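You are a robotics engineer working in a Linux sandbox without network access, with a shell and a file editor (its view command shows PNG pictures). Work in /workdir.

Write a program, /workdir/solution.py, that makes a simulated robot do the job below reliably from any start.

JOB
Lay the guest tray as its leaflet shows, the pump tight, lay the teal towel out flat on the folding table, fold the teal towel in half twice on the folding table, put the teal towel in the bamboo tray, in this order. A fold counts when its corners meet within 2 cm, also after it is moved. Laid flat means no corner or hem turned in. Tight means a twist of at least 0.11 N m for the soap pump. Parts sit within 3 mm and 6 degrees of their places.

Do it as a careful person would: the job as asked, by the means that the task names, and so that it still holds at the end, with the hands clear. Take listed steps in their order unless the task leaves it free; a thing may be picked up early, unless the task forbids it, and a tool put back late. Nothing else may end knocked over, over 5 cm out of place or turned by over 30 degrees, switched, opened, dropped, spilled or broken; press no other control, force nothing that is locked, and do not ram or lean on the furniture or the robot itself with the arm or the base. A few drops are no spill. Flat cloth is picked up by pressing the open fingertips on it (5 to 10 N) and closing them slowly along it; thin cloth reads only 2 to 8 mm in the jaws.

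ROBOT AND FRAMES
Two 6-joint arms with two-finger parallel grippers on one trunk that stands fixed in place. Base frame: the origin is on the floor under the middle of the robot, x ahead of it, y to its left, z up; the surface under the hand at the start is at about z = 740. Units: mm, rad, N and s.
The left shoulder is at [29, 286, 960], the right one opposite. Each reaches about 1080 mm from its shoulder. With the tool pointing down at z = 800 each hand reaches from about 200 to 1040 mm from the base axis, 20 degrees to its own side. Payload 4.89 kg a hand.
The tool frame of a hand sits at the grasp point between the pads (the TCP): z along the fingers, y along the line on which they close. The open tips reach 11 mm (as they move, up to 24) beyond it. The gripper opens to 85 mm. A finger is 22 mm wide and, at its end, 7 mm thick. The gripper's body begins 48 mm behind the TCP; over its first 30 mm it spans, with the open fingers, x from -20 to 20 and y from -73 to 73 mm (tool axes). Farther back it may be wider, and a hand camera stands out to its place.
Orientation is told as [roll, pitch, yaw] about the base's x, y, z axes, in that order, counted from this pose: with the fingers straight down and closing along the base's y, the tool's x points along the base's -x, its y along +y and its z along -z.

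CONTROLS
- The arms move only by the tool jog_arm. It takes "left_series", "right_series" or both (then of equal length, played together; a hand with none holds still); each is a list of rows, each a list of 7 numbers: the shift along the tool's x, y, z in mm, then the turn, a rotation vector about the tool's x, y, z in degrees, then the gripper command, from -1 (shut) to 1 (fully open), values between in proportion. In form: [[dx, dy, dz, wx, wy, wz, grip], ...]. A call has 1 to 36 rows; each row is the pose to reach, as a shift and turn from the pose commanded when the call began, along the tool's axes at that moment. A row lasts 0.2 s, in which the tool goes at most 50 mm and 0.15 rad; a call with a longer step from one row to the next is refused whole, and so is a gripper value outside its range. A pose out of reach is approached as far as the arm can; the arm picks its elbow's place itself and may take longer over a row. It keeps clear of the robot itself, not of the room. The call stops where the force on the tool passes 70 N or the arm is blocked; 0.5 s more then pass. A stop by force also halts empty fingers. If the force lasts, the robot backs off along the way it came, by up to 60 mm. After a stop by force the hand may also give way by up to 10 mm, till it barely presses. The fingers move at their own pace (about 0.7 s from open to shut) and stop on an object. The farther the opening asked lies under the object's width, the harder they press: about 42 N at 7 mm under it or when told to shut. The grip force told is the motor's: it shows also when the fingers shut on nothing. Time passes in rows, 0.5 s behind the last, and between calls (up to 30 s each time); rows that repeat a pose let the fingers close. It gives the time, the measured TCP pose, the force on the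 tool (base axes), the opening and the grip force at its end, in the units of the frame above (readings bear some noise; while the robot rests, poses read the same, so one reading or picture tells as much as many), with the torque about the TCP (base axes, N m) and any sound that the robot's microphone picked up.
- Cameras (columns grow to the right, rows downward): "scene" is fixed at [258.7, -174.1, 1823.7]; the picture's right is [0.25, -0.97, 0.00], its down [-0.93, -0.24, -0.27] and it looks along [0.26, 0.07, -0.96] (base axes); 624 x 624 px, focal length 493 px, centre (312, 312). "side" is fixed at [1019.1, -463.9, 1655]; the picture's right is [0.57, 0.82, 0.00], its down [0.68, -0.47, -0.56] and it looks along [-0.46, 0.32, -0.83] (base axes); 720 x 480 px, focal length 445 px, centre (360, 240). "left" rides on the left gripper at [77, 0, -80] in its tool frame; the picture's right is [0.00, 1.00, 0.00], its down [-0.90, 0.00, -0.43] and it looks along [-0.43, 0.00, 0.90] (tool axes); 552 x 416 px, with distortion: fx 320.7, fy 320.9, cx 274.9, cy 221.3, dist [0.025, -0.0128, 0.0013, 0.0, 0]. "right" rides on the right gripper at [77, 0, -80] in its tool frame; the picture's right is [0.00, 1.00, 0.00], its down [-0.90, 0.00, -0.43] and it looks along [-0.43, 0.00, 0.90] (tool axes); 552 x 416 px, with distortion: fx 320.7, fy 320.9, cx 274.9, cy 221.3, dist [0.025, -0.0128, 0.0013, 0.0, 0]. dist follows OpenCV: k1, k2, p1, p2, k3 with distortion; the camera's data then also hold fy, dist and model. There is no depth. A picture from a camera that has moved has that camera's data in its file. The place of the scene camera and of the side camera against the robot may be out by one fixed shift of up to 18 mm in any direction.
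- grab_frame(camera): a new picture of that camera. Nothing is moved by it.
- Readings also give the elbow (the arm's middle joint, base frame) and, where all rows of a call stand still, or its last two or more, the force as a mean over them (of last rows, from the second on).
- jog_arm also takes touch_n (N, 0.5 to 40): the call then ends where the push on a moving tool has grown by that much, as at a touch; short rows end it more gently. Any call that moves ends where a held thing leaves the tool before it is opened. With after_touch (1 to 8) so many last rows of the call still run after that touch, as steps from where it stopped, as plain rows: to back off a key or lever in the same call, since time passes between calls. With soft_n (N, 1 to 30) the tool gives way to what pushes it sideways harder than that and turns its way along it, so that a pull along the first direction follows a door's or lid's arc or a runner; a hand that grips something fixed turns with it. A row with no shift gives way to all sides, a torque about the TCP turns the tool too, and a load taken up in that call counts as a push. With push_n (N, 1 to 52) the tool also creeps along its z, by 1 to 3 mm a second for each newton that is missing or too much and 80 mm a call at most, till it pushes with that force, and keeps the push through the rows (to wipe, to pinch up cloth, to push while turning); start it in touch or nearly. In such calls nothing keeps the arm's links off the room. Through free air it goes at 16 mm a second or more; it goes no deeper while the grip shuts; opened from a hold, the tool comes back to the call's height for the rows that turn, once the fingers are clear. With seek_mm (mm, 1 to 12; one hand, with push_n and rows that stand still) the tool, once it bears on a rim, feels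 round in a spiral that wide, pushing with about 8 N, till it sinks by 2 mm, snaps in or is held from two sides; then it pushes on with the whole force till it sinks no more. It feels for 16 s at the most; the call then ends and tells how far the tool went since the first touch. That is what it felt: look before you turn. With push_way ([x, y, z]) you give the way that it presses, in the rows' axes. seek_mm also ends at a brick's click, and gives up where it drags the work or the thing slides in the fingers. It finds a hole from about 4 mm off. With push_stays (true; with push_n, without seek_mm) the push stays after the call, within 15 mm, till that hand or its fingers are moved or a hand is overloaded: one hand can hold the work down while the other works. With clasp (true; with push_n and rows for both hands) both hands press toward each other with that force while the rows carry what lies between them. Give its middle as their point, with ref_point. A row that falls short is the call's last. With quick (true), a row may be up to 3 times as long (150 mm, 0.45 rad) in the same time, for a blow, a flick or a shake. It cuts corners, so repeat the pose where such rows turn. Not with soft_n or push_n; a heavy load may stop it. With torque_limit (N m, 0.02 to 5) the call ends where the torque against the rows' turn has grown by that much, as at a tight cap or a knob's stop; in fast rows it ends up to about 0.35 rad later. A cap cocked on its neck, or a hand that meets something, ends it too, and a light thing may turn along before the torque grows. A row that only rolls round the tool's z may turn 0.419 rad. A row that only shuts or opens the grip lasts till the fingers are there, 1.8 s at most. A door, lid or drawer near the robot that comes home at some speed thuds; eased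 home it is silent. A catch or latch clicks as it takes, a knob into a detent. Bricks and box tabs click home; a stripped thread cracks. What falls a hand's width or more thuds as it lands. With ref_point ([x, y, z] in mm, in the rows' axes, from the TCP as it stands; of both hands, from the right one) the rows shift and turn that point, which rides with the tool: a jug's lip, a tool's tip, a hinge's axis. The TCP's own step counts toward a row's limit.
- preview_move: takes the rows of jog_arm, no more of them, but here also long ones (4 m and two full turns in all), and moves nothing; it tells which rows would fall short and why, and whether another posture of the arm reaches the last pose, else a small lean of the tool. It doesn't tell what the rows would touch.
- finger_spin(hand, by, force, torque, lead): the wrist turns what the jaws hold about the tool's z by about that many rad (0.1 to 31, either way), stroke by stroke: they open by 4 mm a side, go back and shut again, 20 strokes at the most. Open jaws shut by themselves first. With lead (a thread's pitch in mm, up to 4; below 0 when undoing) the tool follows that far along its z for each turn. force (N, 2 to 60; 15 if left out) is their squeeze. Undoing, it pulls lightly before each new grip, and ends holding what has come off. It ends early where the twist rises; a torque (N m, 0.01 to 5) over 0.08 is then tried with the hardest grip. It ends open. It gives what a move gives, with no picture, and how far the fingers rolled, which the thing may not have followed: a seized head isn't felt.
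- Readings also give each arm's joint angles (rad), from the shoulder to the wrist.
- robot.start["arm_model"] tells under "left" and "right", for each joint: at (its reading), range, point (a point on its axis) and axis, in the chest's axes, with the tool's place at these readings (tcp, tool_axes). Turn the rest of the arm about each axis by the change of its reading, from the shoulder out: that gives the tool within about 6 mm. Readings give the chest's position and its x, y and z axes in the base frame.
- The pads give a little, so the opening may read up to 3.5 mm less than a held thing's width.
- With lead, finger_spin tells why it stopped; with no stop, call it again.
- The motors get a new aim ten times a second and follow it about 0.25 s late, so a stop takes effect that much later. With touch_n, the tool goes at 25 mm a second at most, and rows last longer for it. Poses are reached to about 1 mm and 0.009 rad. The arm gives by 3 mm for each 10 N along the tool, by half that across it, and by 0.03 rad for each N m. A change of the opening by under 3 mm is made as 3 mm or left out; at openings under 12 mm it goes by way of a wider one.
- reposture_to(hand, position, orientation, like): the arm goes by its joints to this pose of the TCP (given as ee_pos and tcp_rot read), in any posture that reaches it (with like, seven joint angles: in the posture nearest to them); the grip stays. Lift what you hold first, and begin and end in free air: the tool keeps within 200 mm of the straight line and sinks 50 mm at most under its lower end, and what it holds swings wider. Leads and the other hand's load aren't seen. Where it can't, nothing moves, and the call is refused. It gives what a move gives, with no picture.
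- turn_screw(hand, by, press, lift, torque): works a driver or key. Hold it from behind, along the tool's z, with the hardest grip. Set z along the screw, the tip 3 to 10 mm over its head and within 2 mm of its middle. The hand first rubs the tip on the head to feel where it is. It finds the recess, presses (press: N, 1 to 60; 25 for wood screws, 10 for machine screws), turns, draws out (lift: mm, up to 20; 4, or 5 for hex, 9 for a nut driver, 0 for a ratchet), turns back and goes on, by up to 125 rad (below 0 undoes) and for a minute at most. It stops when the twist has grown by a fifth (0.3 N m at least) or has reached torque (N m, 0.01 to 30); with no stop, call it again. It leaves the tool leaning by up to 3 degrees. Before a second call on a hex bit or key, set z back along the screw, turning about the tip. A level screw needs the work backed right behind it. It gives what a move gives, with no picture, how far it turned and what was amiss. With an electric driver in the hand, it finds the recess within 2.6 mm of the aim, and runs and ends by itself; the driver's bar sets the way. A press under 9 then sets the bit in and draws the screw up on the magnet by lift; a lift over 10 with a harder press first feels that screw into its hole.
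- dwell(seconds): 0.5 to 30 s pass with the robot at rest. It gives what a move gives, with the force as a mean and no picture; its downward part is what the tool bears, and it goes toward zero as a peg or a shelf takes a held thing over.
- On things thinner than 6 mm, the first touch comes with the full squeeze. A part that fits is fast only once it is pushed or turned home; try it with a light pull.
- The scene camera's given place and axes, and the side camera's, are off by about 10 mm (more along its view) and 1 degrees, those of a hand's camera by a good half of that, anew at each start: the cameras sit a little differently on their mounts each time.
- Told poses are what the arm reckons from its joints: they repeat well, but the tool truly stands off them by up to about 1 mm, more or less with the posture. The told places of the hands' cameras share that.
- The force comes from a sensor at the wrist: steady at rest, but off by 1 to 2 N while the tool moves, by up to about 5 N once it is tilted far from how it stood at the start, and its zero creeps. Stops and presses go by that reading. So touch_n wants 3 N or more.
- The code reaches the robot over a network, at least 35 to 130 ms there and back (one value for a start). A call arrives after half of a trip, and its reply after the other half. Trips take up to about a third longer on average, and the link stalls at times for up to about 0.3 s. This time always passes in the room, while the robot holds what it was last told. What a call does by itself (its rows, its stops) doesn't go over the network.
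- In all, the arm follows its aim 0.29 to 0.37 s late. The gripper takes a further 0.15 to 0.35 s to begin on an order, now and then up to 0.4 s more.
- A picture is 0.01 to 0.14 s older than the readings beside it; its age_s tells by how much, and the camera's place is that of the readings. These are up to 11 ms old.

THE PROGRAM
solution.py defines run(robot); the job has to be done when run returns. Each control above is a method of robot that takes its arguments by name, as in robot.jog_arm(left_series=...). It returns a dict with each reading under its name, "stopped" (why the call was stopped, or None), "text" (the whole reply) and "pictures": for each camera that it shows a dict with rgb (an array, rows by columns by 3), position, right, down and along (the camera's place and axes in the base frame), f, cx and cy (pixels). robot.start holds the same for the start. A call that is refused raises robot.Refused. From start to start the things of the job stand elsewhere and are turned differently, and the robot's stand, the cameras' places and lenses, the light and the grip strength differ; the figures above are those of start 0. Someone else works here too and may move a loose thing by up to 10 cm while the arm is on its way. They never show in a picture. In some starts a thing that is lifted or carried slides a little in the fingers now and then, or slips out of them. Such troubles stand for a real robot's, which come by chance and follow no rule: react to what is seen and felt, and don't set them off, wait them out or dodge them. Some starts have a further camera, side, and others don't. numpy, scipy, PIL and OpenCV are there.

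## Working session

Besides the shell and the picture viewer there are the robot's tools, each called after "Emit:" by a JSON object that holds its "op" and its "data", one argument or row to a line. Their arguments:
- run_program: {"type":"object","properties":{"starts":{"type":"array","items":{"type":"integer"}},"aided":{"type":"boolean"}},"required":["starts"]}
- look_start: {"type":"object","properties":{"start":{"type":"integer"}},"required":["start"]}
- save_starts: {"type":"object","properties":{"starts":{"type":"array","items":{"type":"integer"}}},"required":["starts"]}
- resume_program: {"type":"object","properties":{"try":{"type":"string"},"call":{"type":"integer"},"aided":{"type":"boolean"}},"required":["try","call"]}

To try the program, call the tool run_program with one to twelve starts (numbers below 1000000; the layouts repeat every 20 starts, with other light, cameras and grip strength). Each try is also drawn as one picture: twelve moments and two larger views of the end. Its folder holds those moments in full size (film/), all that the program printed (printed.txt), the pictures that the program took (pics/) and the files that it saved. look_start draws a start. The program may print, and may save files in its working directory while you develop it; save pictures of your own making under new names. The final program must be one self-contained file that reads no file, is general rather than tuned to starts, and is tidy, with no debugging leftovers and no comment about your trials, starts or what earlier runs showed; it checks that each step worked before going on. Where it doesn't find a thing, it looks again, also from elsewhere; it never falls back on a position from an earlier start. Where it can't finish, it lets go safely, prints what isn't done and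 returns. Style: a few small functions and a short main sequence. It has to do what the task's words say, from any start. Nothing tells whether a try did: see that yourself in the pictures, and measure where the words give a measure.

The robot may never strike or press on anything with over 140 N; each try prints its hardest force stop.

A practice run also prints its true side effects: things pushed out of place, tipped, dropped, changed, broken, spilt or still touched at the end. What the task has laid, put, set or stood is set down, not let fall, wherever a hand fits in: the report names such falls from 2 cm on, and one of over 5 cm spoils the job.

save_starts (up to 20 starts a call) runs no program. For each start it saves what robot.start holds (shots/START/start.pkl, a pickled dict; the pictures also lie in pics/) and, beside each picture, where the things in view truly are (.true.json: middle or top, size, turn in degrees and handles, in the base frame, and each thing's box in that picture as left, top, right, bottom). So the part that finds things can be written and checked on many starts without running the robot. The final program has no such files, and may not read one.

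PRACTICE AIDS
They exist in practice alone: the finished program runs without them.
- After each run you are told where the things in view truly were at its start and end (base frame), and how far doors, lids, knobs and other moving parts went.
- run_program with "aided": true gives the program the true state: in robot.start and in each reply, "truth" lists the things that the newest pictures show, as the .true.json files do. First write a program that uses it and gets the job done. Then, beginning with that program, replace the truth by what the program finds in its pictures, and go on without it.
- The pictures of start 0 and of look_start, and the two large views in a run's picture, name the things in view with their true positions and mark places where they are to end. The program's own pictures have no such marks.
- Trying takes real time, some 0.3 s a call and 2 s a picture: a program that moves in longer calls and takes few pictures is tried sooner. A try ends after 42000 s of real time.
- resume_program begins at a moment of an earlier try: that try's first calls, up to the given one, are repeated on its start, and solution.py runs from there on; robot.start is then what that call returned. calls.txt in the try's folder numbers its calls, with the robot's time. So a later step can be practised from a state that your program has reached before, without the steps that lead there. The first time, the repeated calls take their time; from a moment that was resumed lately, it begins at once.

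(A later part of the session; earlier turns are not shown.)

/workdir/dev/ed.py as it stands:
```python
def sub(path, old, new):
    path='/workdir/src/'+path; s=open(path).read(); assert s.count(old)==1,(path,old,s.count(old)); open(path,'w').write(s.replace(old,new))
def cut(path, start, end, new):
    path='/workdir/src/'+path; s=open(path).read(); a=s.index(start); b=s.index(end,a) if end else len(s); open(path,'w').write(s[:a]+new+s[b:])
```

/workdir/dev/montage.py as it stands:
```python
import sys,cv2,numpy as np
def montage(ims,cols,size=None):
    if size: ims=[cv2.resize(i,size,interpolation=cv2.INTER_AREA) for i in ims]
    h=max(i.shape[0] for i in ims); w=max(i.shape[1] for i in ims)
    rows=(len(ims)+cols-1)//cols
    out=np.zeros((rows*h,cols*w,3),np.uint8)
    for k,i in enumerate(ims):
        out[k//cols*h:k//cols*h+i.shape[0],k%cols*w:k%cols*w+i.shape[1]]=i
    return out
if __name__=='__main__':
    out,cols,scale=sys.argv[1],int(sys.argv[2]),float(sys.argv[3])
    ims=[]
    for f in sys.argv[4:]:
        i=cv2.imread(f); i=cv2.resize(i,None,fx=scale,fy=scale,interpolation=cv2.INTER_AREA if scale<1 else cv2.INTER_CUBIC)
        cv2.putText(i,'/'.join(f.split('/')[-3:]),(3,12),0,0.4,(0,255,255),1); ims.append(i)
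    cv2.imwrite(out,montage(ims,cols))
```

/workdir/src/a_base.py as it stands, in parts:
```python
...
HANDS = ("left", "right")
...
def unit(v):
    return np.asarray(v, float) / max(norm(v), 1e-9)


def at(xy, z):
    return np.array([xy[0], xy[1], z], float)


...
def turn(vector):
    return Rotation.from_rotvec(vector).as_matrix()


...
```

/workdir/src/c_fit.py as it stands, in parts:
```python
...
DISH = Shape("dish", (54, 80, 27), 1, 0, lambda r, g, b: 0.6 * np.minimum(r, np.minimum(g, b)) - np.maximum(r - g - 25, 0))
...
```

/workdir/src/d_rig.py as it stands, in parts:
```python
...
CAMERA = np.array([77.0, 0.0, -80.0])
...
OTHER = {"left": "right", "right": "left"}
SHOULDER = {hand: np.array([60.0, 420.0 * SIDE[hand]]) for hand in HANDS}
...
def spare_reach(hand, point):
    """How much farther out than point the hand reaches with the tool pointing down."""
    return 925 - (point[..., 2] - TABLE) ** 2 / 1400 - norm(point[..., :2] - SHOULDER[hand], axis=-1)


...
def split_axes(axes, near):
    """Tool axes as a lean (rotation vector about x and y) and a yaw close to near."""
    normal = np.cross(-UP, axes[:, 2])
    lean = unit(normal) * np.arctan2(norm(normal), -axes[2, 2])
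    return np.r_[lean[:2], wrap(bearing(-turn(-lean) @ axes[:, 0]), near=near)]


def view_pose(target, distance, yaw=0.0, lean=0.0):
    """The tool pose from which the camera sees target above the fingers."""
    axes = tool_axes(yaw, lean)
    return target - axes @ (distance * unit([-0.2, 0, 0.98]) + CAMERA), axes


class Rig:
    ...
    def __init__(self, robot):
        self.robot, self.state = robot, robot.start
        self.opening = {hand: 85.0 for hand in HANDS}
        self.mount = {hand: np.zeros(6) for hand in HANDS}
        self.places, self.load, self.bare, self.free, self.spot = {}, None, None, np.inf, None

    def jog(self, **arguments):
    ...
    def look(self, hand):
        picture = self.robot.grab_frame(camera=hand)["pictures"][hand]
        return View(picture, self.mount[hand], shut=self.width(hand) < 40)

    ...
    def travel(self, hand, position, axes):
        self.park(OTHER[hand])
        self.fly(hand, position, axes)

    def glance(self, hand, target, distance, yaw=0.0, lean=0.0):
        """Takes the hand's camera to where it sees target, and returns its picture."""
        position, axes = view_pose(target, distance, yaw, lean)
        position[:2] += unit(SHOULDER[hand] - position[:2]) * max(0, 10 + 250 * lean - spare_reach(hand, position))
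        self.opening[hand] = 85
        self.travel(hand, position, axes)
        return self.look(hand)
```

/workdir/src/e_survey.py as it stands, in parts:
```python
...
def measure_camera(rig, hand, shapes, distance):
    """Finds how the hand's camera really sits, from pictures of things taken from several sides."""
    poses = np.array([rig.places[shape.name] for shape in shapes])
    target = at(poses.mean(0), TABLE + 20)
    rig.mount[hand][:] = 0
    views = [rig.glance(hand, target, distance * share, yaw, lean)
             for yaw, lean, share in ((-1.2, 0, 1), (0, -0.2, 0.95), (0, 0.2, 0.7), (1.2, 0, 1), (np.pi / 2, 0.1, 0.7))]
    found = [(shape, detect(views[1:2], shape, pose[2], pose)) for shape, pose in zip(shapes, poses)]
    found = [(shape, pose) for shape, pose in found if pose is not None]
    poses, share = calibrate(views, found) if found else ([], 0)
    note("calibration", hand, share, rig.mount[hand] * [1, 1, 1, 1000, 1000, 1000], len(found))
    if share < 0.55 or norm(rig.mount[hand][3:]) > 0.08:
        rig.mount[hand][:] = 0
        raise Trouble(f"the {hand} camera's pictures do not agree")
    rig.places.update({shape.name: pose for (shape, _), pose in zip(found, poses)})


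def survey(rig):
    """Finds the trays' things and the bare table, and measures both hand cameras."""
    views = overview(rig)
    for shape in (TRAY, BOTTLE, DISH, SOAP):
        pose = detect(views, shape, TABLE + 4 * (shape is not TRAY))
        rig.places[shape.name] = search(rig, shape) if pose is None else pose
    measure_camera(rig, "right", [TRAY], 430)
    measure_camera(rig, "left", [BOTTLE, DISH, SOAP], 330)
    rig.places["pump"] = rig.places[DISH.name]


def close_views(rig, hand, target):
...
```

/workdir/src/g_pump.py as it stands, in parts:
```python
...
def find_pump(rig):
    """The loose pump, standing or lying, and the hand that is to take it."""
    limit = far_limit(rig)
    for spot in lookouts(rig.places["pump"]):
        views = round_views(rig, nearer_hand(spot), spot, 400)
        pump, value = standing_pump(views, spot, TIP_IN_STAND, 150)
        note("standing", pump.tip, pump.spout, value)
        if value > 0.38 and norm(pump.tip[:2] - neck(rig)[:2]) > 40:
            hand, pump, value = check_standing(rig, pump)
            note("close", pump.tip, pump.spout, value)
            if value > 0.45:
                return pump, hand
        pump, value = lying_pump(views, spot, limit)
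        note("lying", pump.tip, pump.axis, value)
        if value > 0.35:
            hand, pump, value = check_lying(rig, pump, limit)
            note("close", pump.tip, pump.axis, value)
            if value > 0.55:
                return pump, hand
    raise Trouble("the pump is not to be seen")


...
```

```bash
cd /workdir/dev && cat > /tmp/p42.py <<'EOF'
from ed import *
cut('d_rig.py','    def glance(',None,'''    def glance(self, hand, target, distance, yaw=0.0, lean=0.0):
        """A picture of target from this hand, or from the other if this one's are overexposed; far things are seen aslant."""
        position, axes = view_pose(target, distance, yaw, lean)
        if self.dazzled == [hand] and spare_reach(OTHER[hand], position) > -260:
            hand = OTHER[hand]
        back = at(unit(SHOULDER[hand] - position[:2]), 0) * max(0, 10 + 250 * lean - spare_reach(hand, position))
        camera = position + axes @ CAMERA
        axes = turn(np.cross(unit(target - camera), unit(target - camera - back))) @ axes
        self.opening[hand] = 85
        self.travel(hand, camera + back - axes @ CAMERA, axes)
        return self.look(hand)
''')
sub('d_rig.py','''        self.places, self.load, self.bare, self.free, self.spot = {}, None, None, np.inf, None
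''','''        self.places, self.dazzled, self.load = {}, [], None
        self.bare, self.free, self.spot = None, np.inf, None
''')
sub('e_survey.py','''    rig.places["pump"] = rig.places[DISH.name]
''','''    rig.places["pump"] = rig.places[DISH.name]
    rig.dazzled = [hand for hand, view in zip(HANDS, views) if np.median(view.rgb) > 210]
''')
sub('e_survey.py','share < 0.55 or norm','share < 0.45 or norm')
sub('g_pump.py','if value > 0.45:','if value > 0.42:')
EOF
PYTHONPATH=. python3 /tmp/p42.py; cd ..; dev/build.sh full; python3 - <<'EOF'
import glob,cv2
exec(''.join(open(f).read() for f in sorted(glob.glob('/workdir/src/*.py'))))
for s in ('4','172'): print([np.median(cv2.imread(f)) for f in sorted(glob.glob('runs/041_start%s/pics/*_left.png'%s))[1:3]])
for hand,t,d,lean in (('right',[674,443,817],240,0.15),('right',[674,443,817],240,-0.3),('right',[430,500,760],400,0),('right',[430,300,770],240,0.15),('left',[753,-189,850],200,0)):
    target=np.array(t,float); position,axes=view_pose(target,d,0,lean)
    sp=spare_reach(hand,position)
    back = at(unit(SHOULDER[hand] - position[:2]), 0) * max(0, 10 + 250 * lean - sp)
    camera = position + axes @ CAMERA
    a2 = turn(np.cross(unit(target - camera), unit(target - camera - back))) @ axes
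    p=camera+back-a2@CAMERA
    print(sp.round(),back.round(),p.round(),np.degrees(split_axes(a2,0)).round(),(unit(target-camera-back)@a2).round(2),spare_reach(hand,p).round())
EOF
```

```text
[np.float64(232.0), np.float64(227.0)]
[np.float64(189.0), np.float64(182.0)]
-202.0 [-152. -197.    0.] [ 603.  287. 1014.] [ 32. -15.   4.] [-0.25  0.06  0.97] -20.0
-163.0 [-56. -80.   0.] [606. 387. 994.] [ 17. -26.   6.] [-0.2   0.01  0.98] -96.0
-144.0 [ -57. -143.    0.] [ 378.  386. 1087.] [19. -7.  4.] [-0.2   0.01  0.98] -27.0
68.0 [-0. -0.  0.] [482. 300. 919.] [0. 9. 0.] [-0.2   0.    0.98] 68.0
-62.0 [-55.  46.   0.] [ 751. -160.  989.] [-12. -14.  -2.] [-0.2  -0.    0.98] -22.0
```

Emit:
{"op": "run_program", "data": {
  "starts": [4,172,1001,138,191,193,194,195,197,198,199,186],
  "aided": true
}}

```text
start 4: the program ran to its end; ended at 2698 s after 1371 calls; force stops 0; side effects: guest cloth on the floor; picture: runs/043_start4/film.png
truly, at the start (base frame, mm): bamboo tray middle [552.0, -265.0, 750.0], turned -95.0 degrees; square soap bottle middle [580.0, 321.0, 788.0], turned -94.0 degrees; soap dish middle [493.0, 292.0, 757.0], turned -94.0 degrees; guest soap middle [416.0, 297.0, 755.0], turned -94.0 degrees; soap pump middle [390.0, 370.0, 764.0], turned -37.0 degrees; teal towel middle [578.0, 13.0, 764.0], its own corners [[597.0, 23.0, 743.0], [695.0, 42.0, 754.0], [600.0, -65.0, 788.0], [443.0, 81.0, 743.0]], 23% lying open; folding table top [740.0, -280.0, 740.0], turned -90.0 degrees; bamboo tray top [506.0, -261.0, 745.0], turned -95.0 degrees; soap things tray middle [498.0, 291.0, 773.0], turned -94.0 degrees; guest tray leaflet middle [872.0, -69.0, 873.0], turned -84.0 degrees
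truly, at the end (base frame, mm): bamboo tray middle [551.0, -267.0, 750.0], turned -94.0 degrees; square soap bottle middle [667.0, -216.0, 789.0], turned -94.0 degrees; soap dish middle [659.0, -317.0, 758.0], turned -95.0 degrees; guest soap middle [658.0, -317.0, 778.0], turned -95.0 degrees; soap pump middle [658.0, -214.0, 818.0], turned -97.0 degrees; teal towel middle [320.0, 174.0, 17.0], its own corners [[396.0, 81.0, 5.0], [419.0, 191.0, 3.0], [337.0, 45.0, 3.0], [185.0, 273.0, 26.0]], 36% lying open; folding table top [740.0, -280.0, 740.0], turned -90.0 degrees; bamboo tray top [506.0, -263.0, 745.0], turned -94.0 degrees
Trouble: row 1 steps farther than a row can; nothing moved
Trouble: row 1 steps farther than a row can; nothing moved
Trouble: row 1 steps farther than a row can; nothing moved
Trouble: the towel does not come to lie flat
Trouble: the towel's corners do not meet
Trouble: the towel is not to be seen
Trouble: the towel is not to be seen
Trouble: the towel is not to be seen
Trouble: the towel is not to be seen
Trouble: the towel is not to be seen
Trouble: the towel is not to be seen
Trouble: the towel is not to be seen
Trouble: the towel is not to be seen
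Trouble: the towel is not to be seen
Trouble: the towel is not to be seen
Trouble: the towel is not to be seen
Trouble: the towel is not to be seen
Not done: the towel folded and in the tray

start 172: the program ran to its end; ended at 1617 s after 720 calls; force stops 0; side effects: none; picture: runs/043_start172/film.png
truly, at the start (base frame, mm): bamboo tray middle [610.0, -301.0, 750.0], turned -66.0 degrees; square soap bottle middle [617.0, 405.0, 788.0], turned -87.0 degrees; soap dish middle [534.0, 365.0, 757.0], turned -87.0 degrees; guest soap middle [457.0, 361.0, 755.0], turned -87.0 degrees; soap pump middle [612.0, 335.0, 801.0], turned -87.0 degrees; teal towel middle [653.0, 56.0, 761.0], its own corners [[669.0, 63.0, 743.0], [767.0, 71.0, 753.0], [628.0, 90.0, 776.0], [525.0, 145.0, 743.0]], 25% lying open; folding table top [790.0, -230.0, 740.0], turned -90.0 degrees; bamboo tray top [568.0, -320.0, 745.0], turned -66.0 degrees; soap things tray middle [539.0, 366.0, 773.0], turned -87.0 degrees
truly, at the end (base frame, mm): bamboo tray middle [609.0, -301.0, 750.0], turned -66.0 degrees; square soap bottle middle [686.0, -201.0, 789.0], turned -68.0 degrees; soap dish middle [728.0, -294.0, 758.0], turned -66.0 degrees; guest soap middle [727.0, -294.0, 778.0], turned -66.0 degrees; soap pump middle [678.0, -204.0, 818.0], turned -67.0 degrees; teal towel middle [570.0, -326.0, 758.0], its own corners [[478.0, -278.0, 763.0], [473.0, -287.0, 759.0], [477.0, -286.0, 748.0], [481.0, -289.0, 768.0]], 26% lying open; folding table top [790.0, -230.0, 740.0], turned -90.0 degrees; bamboo tray top [567.0, -319.0, 745.0], turned -66.0 degrees
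Trouble: the towel's corners do not meet
Trouble: the towel's corners do not meet
Trouble: stopped in row 8 (right hand): the held thing left the tool; the commanded pose is now the measured one
The job is done.

start 1001: the program ran to its end; ended at 1151 s after 626 calls; force stops 0; side effects: none; picture: runs/043_start1001/film.png
truly, at the start (base frame, mm): bamboo tray middle [641.0, -248.0, 750.0], turned -90.0 degrees; square soap bottle middle [674.0, 443.0, 788.0], turned -90.0 degrees; soap dish middle [589.0, 408.0, 757.0], turned -90.0 degrees; guest soap middle [512.0, 407.0, 755.0], turned -90.0 degrees; soap pump middle [465.0, 342.0, 769.0], turned 43.0 degrees; teal towel middle [681.0, 30.0, 764.0], its own corners [[700.0, 43.0, 743.0], [793.0, 69.0, 751.0], [671.0, -39.0, 763.0], [541.0, 83.0, 743.0]], 23% lying open; folding table top [840.0, -180.0, 740.0], turned -90.0 degrees; bamboo tray top [595.0, -248.0, 745.0], turned -90.0 degrees; soap things tray middle [594.0, 408.0, 773.0], turned -90.0 degrees
truly, at the end (base frame, mm): bamboo tray middle [641.0, -248.0, 750.0], turned -90.0 degrees; square soap bottle middle [752.0, -189.0, 789.0], turned -93.0 degrees; soap dish middle [752.0, -291.0, 758.0], turned -91.0 degrees; guest soap middle [751.0, -289.0, 778.0], turned -90.0 degrees; soap pump middle [744.0, -189.0, 818.0], turned -93.0 degrees; teal towel middle [681.0, 30.0, 764.0], its own corners [[700.0, 43.0, 743.0], [793.0, 69.0, 751.0], [671.0, -39.0, 763.0], [541.0, 83.0, 743.0]], 23% lying open; folding table top [840.0, -180.0, 740.0], turned -90.0 degrees; bamboo tray top [595.0, -248.0, 745.0], turned -90.0 degrees
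Trouble: the soap does not sit in its place
Trouble: the soap does not sit in its place
Trouble: the soap does not sit in its place
Trouble: stopped in row 3 (right hand): the held thing left the tool; the commanded pose is now the measured one
Trouble: the fingers did not close on the thing
Trouble: the soap does not sit in its place
Trouble: the soap is not seen well enough to be gripped
Trouble: the soap does not sit in its place
Not done: the soap in the dish; the towel folded and in the tray

start 138: the program ran to its end; ended at 2011 s after 931 calls; force stops 0; side effects: none; picture: runs/043_start138/film.png
truly, at the start (base frame, mm): bamboo tray middle [583.0, -227.0, 750.0], turned -83.0 degrees; square soap bottle middle [628.0, 398.0, 788.0], turned -88.0 degrees; soap dish middle [545.0, 360.0, 757.0], turned -88.0 degrees; guest soap middle [468.0, 356.0, 755.0], turned -88.0 degrees; soap pump middle [623.0, 328.0, 801.0], turned -88.0 degrees; teal towel middle [650.0, 4.0, 763.0], its own corners [[670.0, 19.0, 743.0], [761.0, 49.0, 753.0], [674.0, -70.0, 784.0], [513.0, 77.0, 743.0]], 23% lying open; folding table top [790.0, -230.0, 740.0], turned -90.0 degrees; bamboo tray top [537.0, -233.0, 745.0], turned -83.0 degrees; soap things tray middle [550.0, 360.0, 773.0], turned -88.0 degrees
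truly, at the end (base frame, mm): bamboo tray middle [583.0, -227.0, 750.0], turned -83.0 degrees; square soap bottle middle [685.0, -154.0, 789.0], turned -85.0 degrees; soap dish middle [699.0, -254.0, 758.0], turned -83.0 degrees; guest soap middle [698.0, -254.0, 778.0], turned -83.0 degrees; soap pump middle [677.0, -154.0, 818.0], turned -85.0 degrees; teal towel middle [545.0, -241.0, 758.0], its own corners [[470.0, -170.0, 761.0], [474.0, -177.0, 771.0], [469.0, -174.0, 750.0], [468.0, -173.0, 756.0]], 25% lying open; folding table top [790.0, -230.0, 740.0], turned -90.0 degrees; bamboo tray top [537.0, -233.0, 745.0], turned -83.0 degrees
Trouble: the towel does not come to lie flat
The job is done.

start 191: the program ran to its end; ended at 598 s after 288 calls; force stops 0; side effects: none; picture: runs/043_start191/film.png
truly, at the start (base frame, mm): bamboo tray middle [501.0, -410.0, 750.0], turned -71.0 degrees; square soap bottle middle [535.0, 210.0, 788.0], turned -96.0 degrees; soap dish middle [447.0, 185.0, 757.0], turned -96.0 degrees; guest soap middle [370.0, 193.0, 755.0], turned -96.0 degrees; soap pump middle [519.0, 142.0, 801.0], turned -96.0 degrees; teal towel middle [495.0, -97.0, 761.0], its own corners [[513.0, -93.0, 743.0], [615.0, -90.0, 754.0], [463.0, -63.0, 778.0], [368.0, -5.0, 743.0]], 24% lying open; folding table top [690.0, -380.0, 740.0], turned -90.0 degrees; bamboo tray top [457.0, -425.0, 745.0], turned -71.0 degrees; soap things tray middle [452.0, 184.0, 773.0], turned -96.0 degrees; guest tray leaflet middle [847.0, -173.0, 873.0], turned -90.0 degrees
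truly, at the end (base frame, mm): bamboo tray middle [501.0, -410.0, 750.0], turned -71.0 degrees; square soap bottle middle [587.0, -318.0, 789.0], turned -73.0 degrees; soap dish middle [619.0, -414.0, 758.0], turned -71.0 degrees; guest soap middle [619.0, -414.0, 778.0], turned -71.0 degrees; soap pump middle [578.0, -320.0, 818.0], turned -73.0 degrees; teal towel middle [461.0, -434.0, 758.0], its own corners [[374.0, -374.0, 764.0], [371.0, -381.0, 759.0], [377.0, -379.0, 748.0], [382.0, -383.0, 768.0]], 26% lying open; folding table top [690.0, -380.0, 740.0], turned -90.0 degrees; bamboo tray top [457.0, -425.0, 745.0], turned -71.0 degrees
The job is done.

start 193: the program ran to its end; ended at 3320 s after 1343 calls; force stops 0; side effects: none; picture: runs/043_start193/film.png
truly, at the start (base frame, mm): bamboo tray middle [632.0, -351.0, 750.0], turned -93.0 degrees; square soap bottle middle [685.0, 298.0, 788.0], turned -89.0 degrees; soap dish middle [601.0, 261.0, 757.0], turned -89.0 degrees; guest soap middle [524.0, 260.0, 755.0], turned -89.0 degrees; soap pump middle [448.0, 303.0, 751.0], turned 173.0 degrees; teal towel middle [662.0, -31.0, 762.0], its own corners [[682.0, -26.0, 743.0], [782.0, -23.0, 752.0], [614.0, 7.0, 788.0], [544.0, 60.0, 743.0]], 24% lying open; folding table top [840.0, -330.0, 740.0], turned -90.0 degrees; bamboo tray top [586.0, -349.0, 745.0], turned -93.0 degrees; soap things tray middle [606.0, 262.0, 773.0], turned -89.0 degrees
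truly, at the end (base frame, mm): bamboo tray middle [632.0, -351.0, 750.0], turned -93.0 degrees; square soap bottle middle [747.0, -298.0, 789.0], turned -96.0 degrees; soap dish middle [740.0, -400.0, 758.0], turned -93.0 degrees; guest soap middle [739.0, -400.0, 778.0], turned -94.0 degrees; soap pump middle [738.0, -298.0, 818.0], turned -95.0 degrees; teal towel middle [588.0, -354.0, 758.0], its own corners [[529.0, -272.0, 760.0], [522.0, -285.0, 772.0], [523.0, -276.0, 748.0], [523.0, -272.0, 754.0]], 26% lying open; folding table top [840.0, -330.0, 740.0], turned -90.0 degrees; bamboo tray top [586.0, -349.0, 745.0], turned -93.0 degrees
Trouble: the towel's corners do not meet
Trouble: the towel's corners do not meet
Trouble: the towel's corners do not meet
Trouble: the towel's corners do not meet
Trouble: the fingers did not get the cloth
Trouble: the towel's corners do not meet
Trouble: the towel's corners do not meet
Trouble: the towel's corners do not meet
The job is done.

start 194: the program ran to its end; ended at 1347 s after 548 calls; force stops 0; side effects: none; picture: runs/043_start194/film.png
truly, at the start (base frame, mm): bamboo tray middle [565.0, -374.0, 750.0], turned -109.0 degrees; square soap bottle middle [586.0, 375.0, 788.0], turned -89.0 degrees; soap dish middle [501.0, 339.0, 757.0], turned -89.0 degrees; guest soap middle [424.0, 338.0, 755.0], turned -89.0 degrees; soap pump middle [524.0, 271.0, 764.0], turned 84.0 degrees; teal towel middle [568.0, -29.0, 761.0], its own corners [[586.0, -24.0, 743.0], [686.0, -4.0, 754.0], [533.0, 1.0, 778.0], [428.0, 43.0, 743.0]], 24% lying open; folding table top [740.0, -280.0, 740.0], turned -90.0 degrees; bamboo tray top [522.0, -359.0, 745.0], turned -109.0 degrees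; soap things tray middle [506.0, 339.0, 773.0], turned -89.0 degrees; guest tray leaflet middle [925.0, -87.0, 873.0], turned -93.0 degrees
truly, at the end (base frame, mm): bamboo tray middle [568.0, -374.0, 750.0], turned -109.0 degrees; square soap bottle middle [692.0, -354.0, 789.0], turned -111.0 degrees; soap dish middle [659.0, -450.0, 758.0], turned -110.0 degrees; guest soap middle [661.0, -450.0, 778.0], turned -109.0 degrees; soap pump middle [684.0, -351.0, 818.0], turned -110.0 degrees; teal towel middle [522.0, -368.0, 757.0], its own corners [[487.0, -275.0, 748.0], [481.0, -268.0, 750.0], [485.0, -272.0, 764.0], [479.0, -281.0, 772.0]], 26% lying open; folding table top [740.0, -280.0, 740.0], turned -90.0 degrees; bamboo tray top [524.0, -359.0, 745.0], turned -109.0 degrees
Trouble: the towel's corners do not meet
Trouble: the towel's corners do not meet
The job is done.

start 195: the program ran to its end; ended at 1189 s after 558 calls; force stops 0; side effects: none; picture: runs/043_start195/film.png
truly, at the start (base frame, mm): bamboo tray middle [566.0, -337.0, 750.0], turned -76.0 degrees; square soap bottle middle [570.0, 450.0, 788.0], turned -90.0 degrees; soap dish middle [484.0, 416.0, 757.0], turned -90.0 degrees; guest soap middle [407.0, 416.0, 755.0], turned -90.0 degrees; soap pump middle [561.0, 380.0, 801.0], turned -90.0 degrees; teal towel middle [579.0, 85.0, 761.0], its own corners [[599.0, 90.0, 742.0], [697.0, 114.0, 755.0], [534.0, 109.0, 779.0], [437.0, 151.0, 743.0]], 24% lying open; folding table top [740.0, -180.0, 740.0], turned -90.0 degrees; bamboo tray top [521.0, -348.0, 745.0], turned -76.0 degrees; soap things tray middle [489.0, 416.0, 773.0], turned -90.0 degrees; guest tray leaflet middle [905.0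, 4.0, 873.0], turned -82.0 degrees
truly, at the end (base frame, mm): bamboo tray middle [566.0, -336.0, 750.0], turned -76.0 degrees; square soap bottle middle [659.0, -250.0, 789.0], turned -78.0 degrees; soap dish middle [683.0, -349.0, 758.0], turned -75.0 degrees; guest soap middle [685.0, -348.0, 778.0], turned -76.0 degrees; soap pump middle [650.0, -253.0, 818.0], turned -76.0 degrees; teal towel middle [523.0, -355.0, 757.0], its own corners [[435.0, -311.0, 767.0], [438.0, -295.0, 762.0], [435.0, -299.0, 755.0], [439.0, -301.0, 749.0]], 26% lying open; folding table top [740.0, -180.0, 740.0], turned -90.0 degrees; bamboo tray top [521.0, -347.0, 745.0], turned -76.0 degrees
Trouble: stopped in row 4 (right hand): the held thing left the tool; the commanded pose is now the measured one
The job is done.

start 197: the program ran to its end; ended at 3085 s after 1248 calls; force stops 0; side effects: none; picture: runs/043_start197/film.png
truly, at the start (base frame, mm): bamboo tray middle [515.0, -355.0, 750.0], turned -99.0 degrees; square soap bottle middle [528.0, 334.0, 788.0], turned -100.0 degrees; soap dish middle [438.0, 313.0, 757.0], turned -100.0 degrees; guest soap middle [362.0, 326.0, 755.0], turned -100.0 degrees; soap pump middle [381.0, 243.0, 768.0], turned 128.0 degrees; teal towel middle [506.0, -14.0, 765.0], its own corners [[528.0, -1.0, 743.0], [625.0, 20.0, 755.0], [526.0, -94.0, 785.0], [372.0, 50.0, 743.0]], 23% lying open; folding table top [690.0, -280.0, 740.0], turned -90.0 degrees; bamboo tray top [470.0, -348.0, 745.0], turned -99.0 degrees; soap things tray middle [443.0, 312.0, 773.0], turned -100.0 degrees; guest tray leaflet middle [876.0, -79.0, 873.0], turned -97.0 degrees
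truly, at the end (base frame, mm): bamboo tray middle [515.0, -355.0, 750.0], turned -99.0 degrees; square soap bottle middle [634.0, -312.0, 789.0], turned -101.0 degrees; soap dish middle [619.0, -413.0, 758.0], turned -98.0 degrees; guest soap middle [618.0, -413.0, 778.0], turned -98.0 degrees; soap pump middle [626.0, -311.0, 818.0], turned -102.0 degrees; teal towel middle [466.0, -358.0, 758.0], its own corners [[396.0, -282.0, 753.0], [396.0, -280.0, 759.0], [397.0, -294.0, 769.0], [400.0, -284.0, 748.0]], 26% lying open; folding table top [690.0, -280.0, 740.0], turned -90.0 degrees; bamboo tray top [470.0, -348.0, 745.0], turned -99.0 degrees
Trouble: the towel's corners do not meet
Trouble: the towel's corners do not meet
Trouble: the towel's corners do not meet
Trouble: the towel's corners do not meet
Trouble: the towel's corners do not meet
Trouble: stopped in row 8 (left hand): the held thing left the tool; the commanded pose is now the measured one
Trouble: the towel's corners do not meet
Trouble: the towel's corners do not meet
Trouble: the towel's corners do not meet
Trouble: the fingers did not get the cloth
Trouble: the towel's corners do not meet
Trouble: the fingers did not get the cloth
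The job is done.

start 198: the program ran to its end; ended at 1465 s after 655 calls; force stops 0; side effects: none; picture: runs/043_start198/film.png
truly, at the start (base frame, mm): bamboo tray middle [583.0, -227.0, 750.0], turned -83.0 degrees; square soap bottle middle [628.0, 398.0, 788.0], turned -88.0 degrees; soap dish middle [545.0, 360.0, 757.0], turned -88.0 degrees; guest soap middle [468.0, 356.0, 755.0], turned -88.0 degrees; soap pump middle [623.0, 328.0, 801.0], turned -88.0 degrees; teal towel middle [650.0, 5.0, 763.0], its own corners [[670.0, 19.0, 743.0], [761.0, 49.0, 753.0], [674.0, -70.0, 784.0], [513.0, 77.0, 743.0]], 23% lying open; folding table top [790.0, -230.0, 740.0], turned -90.0 degrees; bamboo tray top [537.0, -232.0, 745.0], turned -83.0 degrees; soap things tray middle [550.0, 360.0, 773.0], turned -88.0 degrees
truly, at the end (base frame, mm): bamboo tray middle [581.0, -225.0, 750.0], turned -83.0 degrees; square soap bottle middle [684.0, -153.0, 789.0], turned -85.0 degrees; soap dish middle [696.0, -255.0, 758.0], turned -83.0 degrees; guest soap middle [696.0, -255.0, 778.0], turned -84.0 degrees; soap pump middle [676.0, -153.0, 818.0], turned -87.0 degrees; teal towel middle [538.0, -242.0, 758.0], its own corners [[461.0, -184.0, 770.0], [460.0, -179.0, 748.0], [459.0, -175.0, 753.0], [458.0, -173.0, 759.0]], 25% lying open; folding table top [790.0, -230.0, 740.0], turned -90.0 degrees; bamboo tray top [535.0, -231.0, 745.0], turned -83.0 degrees
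Trouble: the towel's corners do not meet
Trouble: the towel's corners do not meet
The job is done.

start 199: the program ran to its end; ended at 1866 s after 872 calls; force stops 0; side effects: none; picture: runs/043_start199/film.png
truly, at the start (base frame, mm): bamboo tray middle [551.0, -213.0, 750.0], turned -85.0 degrees; square soap bottle middle [567.0, 448.0, 788.0], turned -88.0 degrees; soap dish middle [483.0, 410.0, 757.0], turned -88.0 degrees; guest soap middle [406.0, 407.0, 755.0], turned -88.0 degrees; soap pump middle [542.0, 305.0, 751.0], turned -101.0 degrees; teal towel middle [599.0, 98.0, 764.0], its own corners [[618.0, 108.0, 743.0], [713.0, 125.0, 752.0], [582.0, 29.0, 769.0], [469.0, 178.0, 743.0]], 24% lying open; folding table top [740.0, -180.0, 740.0], turned -90.0 degrees; bamboo tray top [505.0, -217.0, 745.0], turned -85.0 degrees; soap things tray middle [488.0, 410.0, 773.0], turned -88.0 degrees; guest tray leaflet middle [872.0, 30.0, 873.0], turned -88.0 degrees
truly, at the end (base frame, mm): bamboo tray middle [550.0, -213.0, 750.0], turned -85.0 degrees; square soap bottle middle [656.0, -144.0, 789.0], turned -87.0 degrees; soap dish middle [665.0, -245.0, 758.0], turned -85.0 degrees; guest soap middle [665.0, -246.0, 778.0], turned -84.0 degrees; soap pump middle [647.0, -145.0, 818.0], turned -85.0 degrees; teal towel middle [505.0, -228.0, 758.0], its own corners [[424.0, -158.0, 752.0], [424.0, -157.0, 759.0], [433.0, -167.0, 771.0], [435.0, -164.0, 748.0]], 26% lying open; folding table top [740.0, -180.0, 740.0], turned -90.0 degrees; bamboo tray top [504.0, -217.0, 745.0], turned -85.0 degrees
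Trouble: the towel's corners do not meet
Trouble: the fingers did not get the cloth
Trouble: the towel's corners do not meet
The job is done.

start 186: the program ran to its end; ended at 1616 s after 825 calls; force stops 0; side effects: none; picture: runs/043_start186/film.png
truly, at the start (base frame, mm): bamboo tray middle [458.0, -281.0, 750.0], turned -67.0 degrees; square soap bottle middle [471.0, 373.0, 788.0], turned -90.0 degrees; soap dish middle [386.0, 338.0, 757.0], turned -90.0 degrees; guest soap middle [309.0, 337.0, 755.0], turned -90.0 degrees; soap pump middle [463.0, 303.0, 801.0], turned -90.0 degrees; teal towel middle [455.0, 84.0, 761.0], its own corners [[472.0, 89.0, 743.0], [575.0, 89.0, 754.0], [423.0, 119.0, 780.0], [326.0, 177.0, 743.0]], 24% lying open; folding table top [640.0, -230.0, 740.0], turned -90.0 degrees; bamboo tray top [416.0, -299.0, 745.0], turned -67.0 degrees; guest tray leaflet middle [772.0, -28.0, 873.0], turned -91.0 degrees; soap things tray middle [391.0, 338.0, 773.0], turned -90.0 degrees
truly, at the end (base frame, mm): bamboo tray middle [457.0, -277.0, 750.0], turned -68.0 degrees; square soap bottle middle [538.0, -180.0, 789.0], turned -70.0 degrees; soap dish middle [575.0, -275.0, 758.0], turned -68.0 degrees; guest soap middle [578.0, -274.0, 778.0], turned -68.0 degrees; soap pump middle [530.0, -183.0, 818.0], turned -69.0 degrees; teal towel middle [416.0, -305.0, 758.0], its own corners [[322.0, -273.0, 766.0], [317.0, -262.0, 754.0], [320.0, -268.0, 749.0], [332.0, -263.0, 748.0]], 26% lying open; folding table top [640.0, -230.0, 740.0], turned -90.0 degrees; bamboo tray top [414.0, -294.0, 745.0], turned -68.0 degrees
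The job is done.
```

```bash
cd /workdir; for d in $(ls -d runs/043_start* | sort -V); do echo "== ${d##*/}: $(grep -E " fold |seen|TRUE|trouble fold" $d/log.txt | awk '/seen 2/{s=s"s"} /seen 1/{s=s"k"} /TRUE/{t=$4} / fold /{s=s" "sprintf("%.0f/%.0f",$3,t); if($3>$4) s=s" | "} /trouble/&&!/corners/{s=s" TROUBLE | "} END{print s}')"; done; grep -E "soap|seated|trouble" runs/043_start1001/log.txt | cut -c1-140 | head -50
```

```text
== 043_start4: ssssssssssssss TROUBLE | sssssssss 24/13 | ksskkss TROUBLE |  TROUBLE |  TROUBLE |  TROUBLE |  TROUBLE |  TROUBLE |  TROUBLE |  TROUBLE |  TROUBLE |  TROUBLE |  TROUBLE |  TROUBLE | 
== 043_start138: skssksskskksss TROUBLE | ssssss 16/13 10/12 10/8
== 043_start172: ss 19/17 | ss 13/10 20/22 | k TROUBLE | ksssksss 11/7 10/16 13/11
== 043_start186: sss 10/14 12/16 2/15
== 043_start191: ss 13/12 14/16 16/12
== 043_start193: sssskssss 26/27 | sss 14/15 16/17 24/17 | ss 13/9 38/29 | ss 14/11 24/26 | sssskss TROUBLE | ssssss 13/10 33/23 | ssss 11/8 20/21 | sss 17/18 23/22 | sss 13/9 15/16 15/15
== 043_start194: ssss 11/11 31/27 | ss 17/9 | ssss 12/12 13/16 13/13
== 043_start195: ss 13/9 13/17 14/16
== 043_start197: ssss 22/22 | s 22/22 | sss 20/17 | ss 2/14 20/17 | sss 18/16 | s TROUBLE | s 26/26 | sssss 13/9 30/21 | sss 8/8 35/23 | sss TROUBLE | ssss 20/17 | sss TROUBLE | s 15/17 15/16 17/14
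== 043_start198: ss 20/19 | s 15/15 20/19 | sssskss 16/14 16/14 12/11
== 043_start199: ss 17/16 | s TROUBLE | sskskss 23/24 | ss 16/16 15/17 13/13
== 043_start1001:  TROUBLE | 
 147.6 seated bottle [0.9, -0.66, 1.64, 0.06] 0.82
 504.3 seated dish [0.12, 0.52, 1.35, 0.13] 1.0
 520.4 locate soap left (38, 64, 22) [511.27, 407.28, 745.62, 0.01] 0.8
 557.2 locate soap right (38, 64, 22) [574.59, 204.93, 743.61, -0.0] 1.0
 580.9 inserted soap [0.01, -0.44, 3.5]
 599.3 seated soap [-3.69, -0.48, 6.78, -0.41] 0.7
 599.3 trouble lay_part Trouble('the soap does not sit in its place') 
 626.3 locate soap right (38, 64, 22) [752.93, -291.33, 768.58, -0.02] 0.75
 644.4 inserted soap [0.23, 0.2, 0.9]
 662.6 seated soap [-3.91, 1.22, 8.97, 0.37] 0.69
 662.6 trouble lay_part Trouble('the soap does not sit in its place') 
 688.2 locate soap right (38, 64, 22) [752.96, -290.27, 770.14, -0.01] 0.83
 717.8 locate soap right (38, 64, 22) [582.06, 212.46, 743.94, -0.01] 1.0
 742.4 inserted soap [-0.02, -0.27, 4.4]
 760.7 seated soap [-3.99, -0.25, 6.22, 0.03] 0.66
 760.7 trouble lay_part Trouble('the soap does not sit in its place') 
 786.4 locate soap right (38, 64, 22) [752.76, -291.22, 768.81, -0.01] 0.81
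 803.5 trouble lay_part Trouble('stopped in row 3 (right hand): the held thing left the tool; the commanded pose is now the measured one') 
 831.7 locate soap right (38, 64, 22) [751.99, -294.04, 767.75, -0.0] 0.71
 867.0 locate soap right (38, 64, 22) [576.9, 230.77, 744.64, -0.0] 0.99
 879.5 trouble lay_part Trouble('the fingers did not close on the thing') 
 911.1 locate soap left (22, 64, 38) [493.45, 265.86, 726.09, -0.07, 0.14, 0.01] 0.68
 915.9 locate soap left (38, 64, 22) [488.6, 266.41, 742.59, -0.07] 0.93
 945.9 locate soap right (38, 64, 22) [656.21, 211.53, 742.53, -0.08] 1.0
 966.2 inserted soap [0.02, 0.57, 3.0]
 984.6 seated soap [-3.35, 0.18, 6.38, -0.21] 0.66
 984.6 trouble lay_part Trouble('the soap does not sit in its place') 
1012.4 locate soap right (22, 64, 38) [681.56, -160.17, 734.66, 1.8, 0.12, 0.32] 0.77
1017.5 locate soap right (38, 64, 22) [769.68, -317.69, 703.95, -0.01] 0.52
1023.4 locate soap right (38, 64, 22) [709.22, -193.82, 752.86, 0.23] 0.33
1036.0 locate soap left (38, 64, 22) [933.27, -75.06, 751.65, -0.21] 0.39
1046.3 trouble lay_part Trouble('the soap is not seen well enough to be gripped') 
1073.7 locate soap right (38, 64, 22) [675.22, -153.64, 744.06, -1.58] 0.4
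1085.9 locate soap right (38, 64, 22) [753.38, -290.4, 767.43, -0.0] 0.83
1090.5 locate soap right (38, 64, 22) [753.1, -290.51, 768.65, -0.01] 0.82
1118.1 inserted soap [-0.21, 0.48, 1.6]
1136.5 seated soap [-3.59, 1.69, 5.19, -0.06] 0.69
1136.5 trouble lay_part Trouble('the soap does not sit in its place') 
```

```bash
cd /workdir; cat dev/plot.py; grep -A12 "trouble" runs/043_start4/log.txt | head -24 | cut -c1-160; grep -E "flat\?|seen|stretched|trouble" runs/043_start4/log.txt | grep -v "not to be" | cut -c1-170 | sed -n '4,30p'
```

```text
import pickle,glob,sys,cv2,numpy as np
from montage import montage
run=sys.argv[1]; only=sys.argv[2].split(',') if len(sys.argv)>2 and sys.argv[2] else None; size=int(sys.argv[3]) if len(sys.argv)>3 else 220
ims=[]
for d in sorted(glob.glob(f'/workdir/runs/{run}_start*'),key=lambda s:int(s.split('start')[1])):
    s=d.split('start')[1]
    if only and s not in only: continue
    try: D=pickle.load(open(d+'/data.pkl','rb'))
    except FileNotFoundError: continue
    for k,e in enumerate(D):
        a,b=e['ims']; n=a.shape[0]; y=np.arange(n)[None,:]*1.5-300+e['spot'][1]
        im=np.where((((y>e['outline'][:,1].mean())&a.any(2))|~b.any(2))[...,None],a,b)[::-1,::-1,::-1].copy()
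        px=lambda p:tuple(int(v) for v in (n-1-(np.array(p[:2])-e['spot']+300)/1.5)[::-1])
        for i,c in enumerate(e['tw']['own_corners']): cv2.circle(im,px(c),5,(0,0,255),-1); cv2.putText(im,str(i),px(np.array(c[:2])+[0,-8]),0,0.6,(255,255,255),2)
        for p in e.get('pair',[]): cv2.arrowedLine(im,px(p[0]-30*p[1]),px(p[0]+25*p[1]),(0,255,255),3)
        im=cv2.resize(im[30:-30,30:-30],(size,size),interpolation=cv2.INTER_AREA)
        cv2.putText(im,f"{s}.{k} {e['tw']['lies_open']} {e.get('act')}",(2,14),0,0.5,(0,255,255),1); ims.append(im)
cv2.imwrite('/workdir/view/a.png',montage(ims,1560//size)); print(len(ims))
 170.1 trouble mount_pump Refused('row 1 steps farther than a row can; nothing moved') Traceback (most recent call last):
  File "solution.py", line 1531, in attempt
    step(rig, *arguments)
    ~~~~^^^^^^^^^^^^^^^^^
  File "solution.py", line 1107, in mount_pump
    screw_on(rig, take_off(rig, pump) if pump else drop_in(rig, take_pump(rig)))
                                                                ~~~~~~~~~^^^^^
  File "solution.py", line 977, in take_pump
    pump, hand = find_pump(rig)
                 ~~~~~~~~~^^^^^
  File "solution.py", line 912, in find_pump
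    hand, pump, value = check_lying(rig, pump, limit)
                        ~~~~~~~~~~~^^^^^^^^^^^^^^^^^^
--
 214.5 trouble mount_pump Refused('row 1 steps farther than a row can; nothing moved') Traceback (most recent call last):
  File "solution.py", line 1531, in attempt
    step(rig, *arguments)
    ~~~~^^^^^^^^^^^^^^^^^
  File "solution.py", line 1107, in mount_pump
    screw_on(rig, take_off(rig, pump) if pump else drop_in(rig, take_pump(rig)))
                                                                ~~~~~~~~~^^^^^
  File "solution.py", line 977, in take_pump
    pump, hand = find_pump(rig)
                 ~~~~~~~~~^^^^^
 664.1 flat? 2 [206.14, 118.79, 249.48, 37.0] 0.19 37.88 -0.27 0.36 55.24
 664.1 seen 2 open 0.23 top 815.0 sides [206.0, 119.0, 249.0, 37.0] [[597, 23, 743], [695, 42, 754], [600, -65, 788], [443, 81, 743]]
 694.6 stretched 374.0 [2.9, 5.2]
 710.0 flat? 3 [277.85, 332.9, 91.73, 286.11] 0.58 126.77 -0.08 7.62 0.0
 710.0 seen 2 open 0.6 top 767.0 sides [278.0, 333.0, 92.0, 286.0] [[404, -138, 764], [693, -144, 752], [432, -59, 749], [403, 154, 745]]
 731.0 stretched 261.7 [4.9, 3.2]
 746.2 flat? 4 [302.02, 303.31, 293.17, 294.54] 1.03 0.81 0.0 10.7 0.0
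 746.2 seen 2 open 0.99 top 751.0 sides [302.0, 303.0, 293.0, 295.0] [[392, -135, 746], [698, -139, 745], [696, 170, 743], [396, 159, 749]]
 776.5 stretched 271.4 [3.2, 2.3]
 796.0 flat? 4 [293.26, 291.5, 291.88, 295.78] 1.01 3.25 -0.0 10.58 0.0
 796.0 seen 2 open 0.98 top 750.0 sides [293.0, 291.0, 292.0, 296.0] [[390, -137, 743], [691, -131, 749], [688, 161, 743], [391, 164, 749]]
 816.1 stretched 265.5 [6.4, 4.1]
 831.0 flat? 4 [290.07, 300.78, 286.93, 291.47] 1.01 7.03 0.04 10.45 0.0
 831.0 seen 2 open 0.99 top 751.0 sides [290.0, 301.0, 287.0, 291.0] [[396, -135, 743], [696, -121, 749], [681, 180, 743], [387, 156, 749]]
 852.5 stretched 268.5 [3.2, 3.5]
 868.2 flat? 4 [293.14, 290.91, 295.59, 300.68] 1.01 8.05 -0.03 14.68 0.0
 868.2 seen 2 open 0.99 top 750.0 sides [293.0, 291.0, 296.0, 301.0] [[388, -132, 743], [687, -131, 750], [693, 159, 743], [390, 174, 746]]
 896.2 stretched 261.5 [3.2, 6.4]
 915.6 flat? 4 [289.39, 295.6, 289.64, 277.98] 0.97 11.48 -0.04 5.0 0.0
 915.6 seen 2 open 0.96 top 764.0 sides [289.0, 296.0, 290.0, 278.0] [[399, 144, 743], [398, -136, 756], [684, -161, 759], [698, 139, 746]]
 942.0 stretched 258.82 [3.5, 4.1]
 956.6 flat? 3 [271.78, 292.4, 294.99, 276.75] 0.97 2.29 0.03 4.3 0.0
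 956.6 seen 2 open 0.97 top 775.0 sides [272.0, 292.0, 295.0, 277.0] [[691, 151, 743], [390, 138, 749], [406, -148, 775], [706, -140, 743]]
 983.0 stretched 250.63 [3.5, 4.1]
1002.3 flat? 4 [275.06, 301.87, 291.36, 287.08] 0.98 12.42 -0.03 8.11 0.0
1002.3 seen 2 open 0.96 top 765.0 sides [275.0, 302.0, 291.0, 287.0] [[395, 150, 743], [408, -139, 752], [689, -156, 743], [696, 151, 743]]
1030.2 stretched 268.3 [3.5, 4.1]
```

```bash
cd /workdir/dev; python3 plot.py 043 4,138 170
```

```text
56
```

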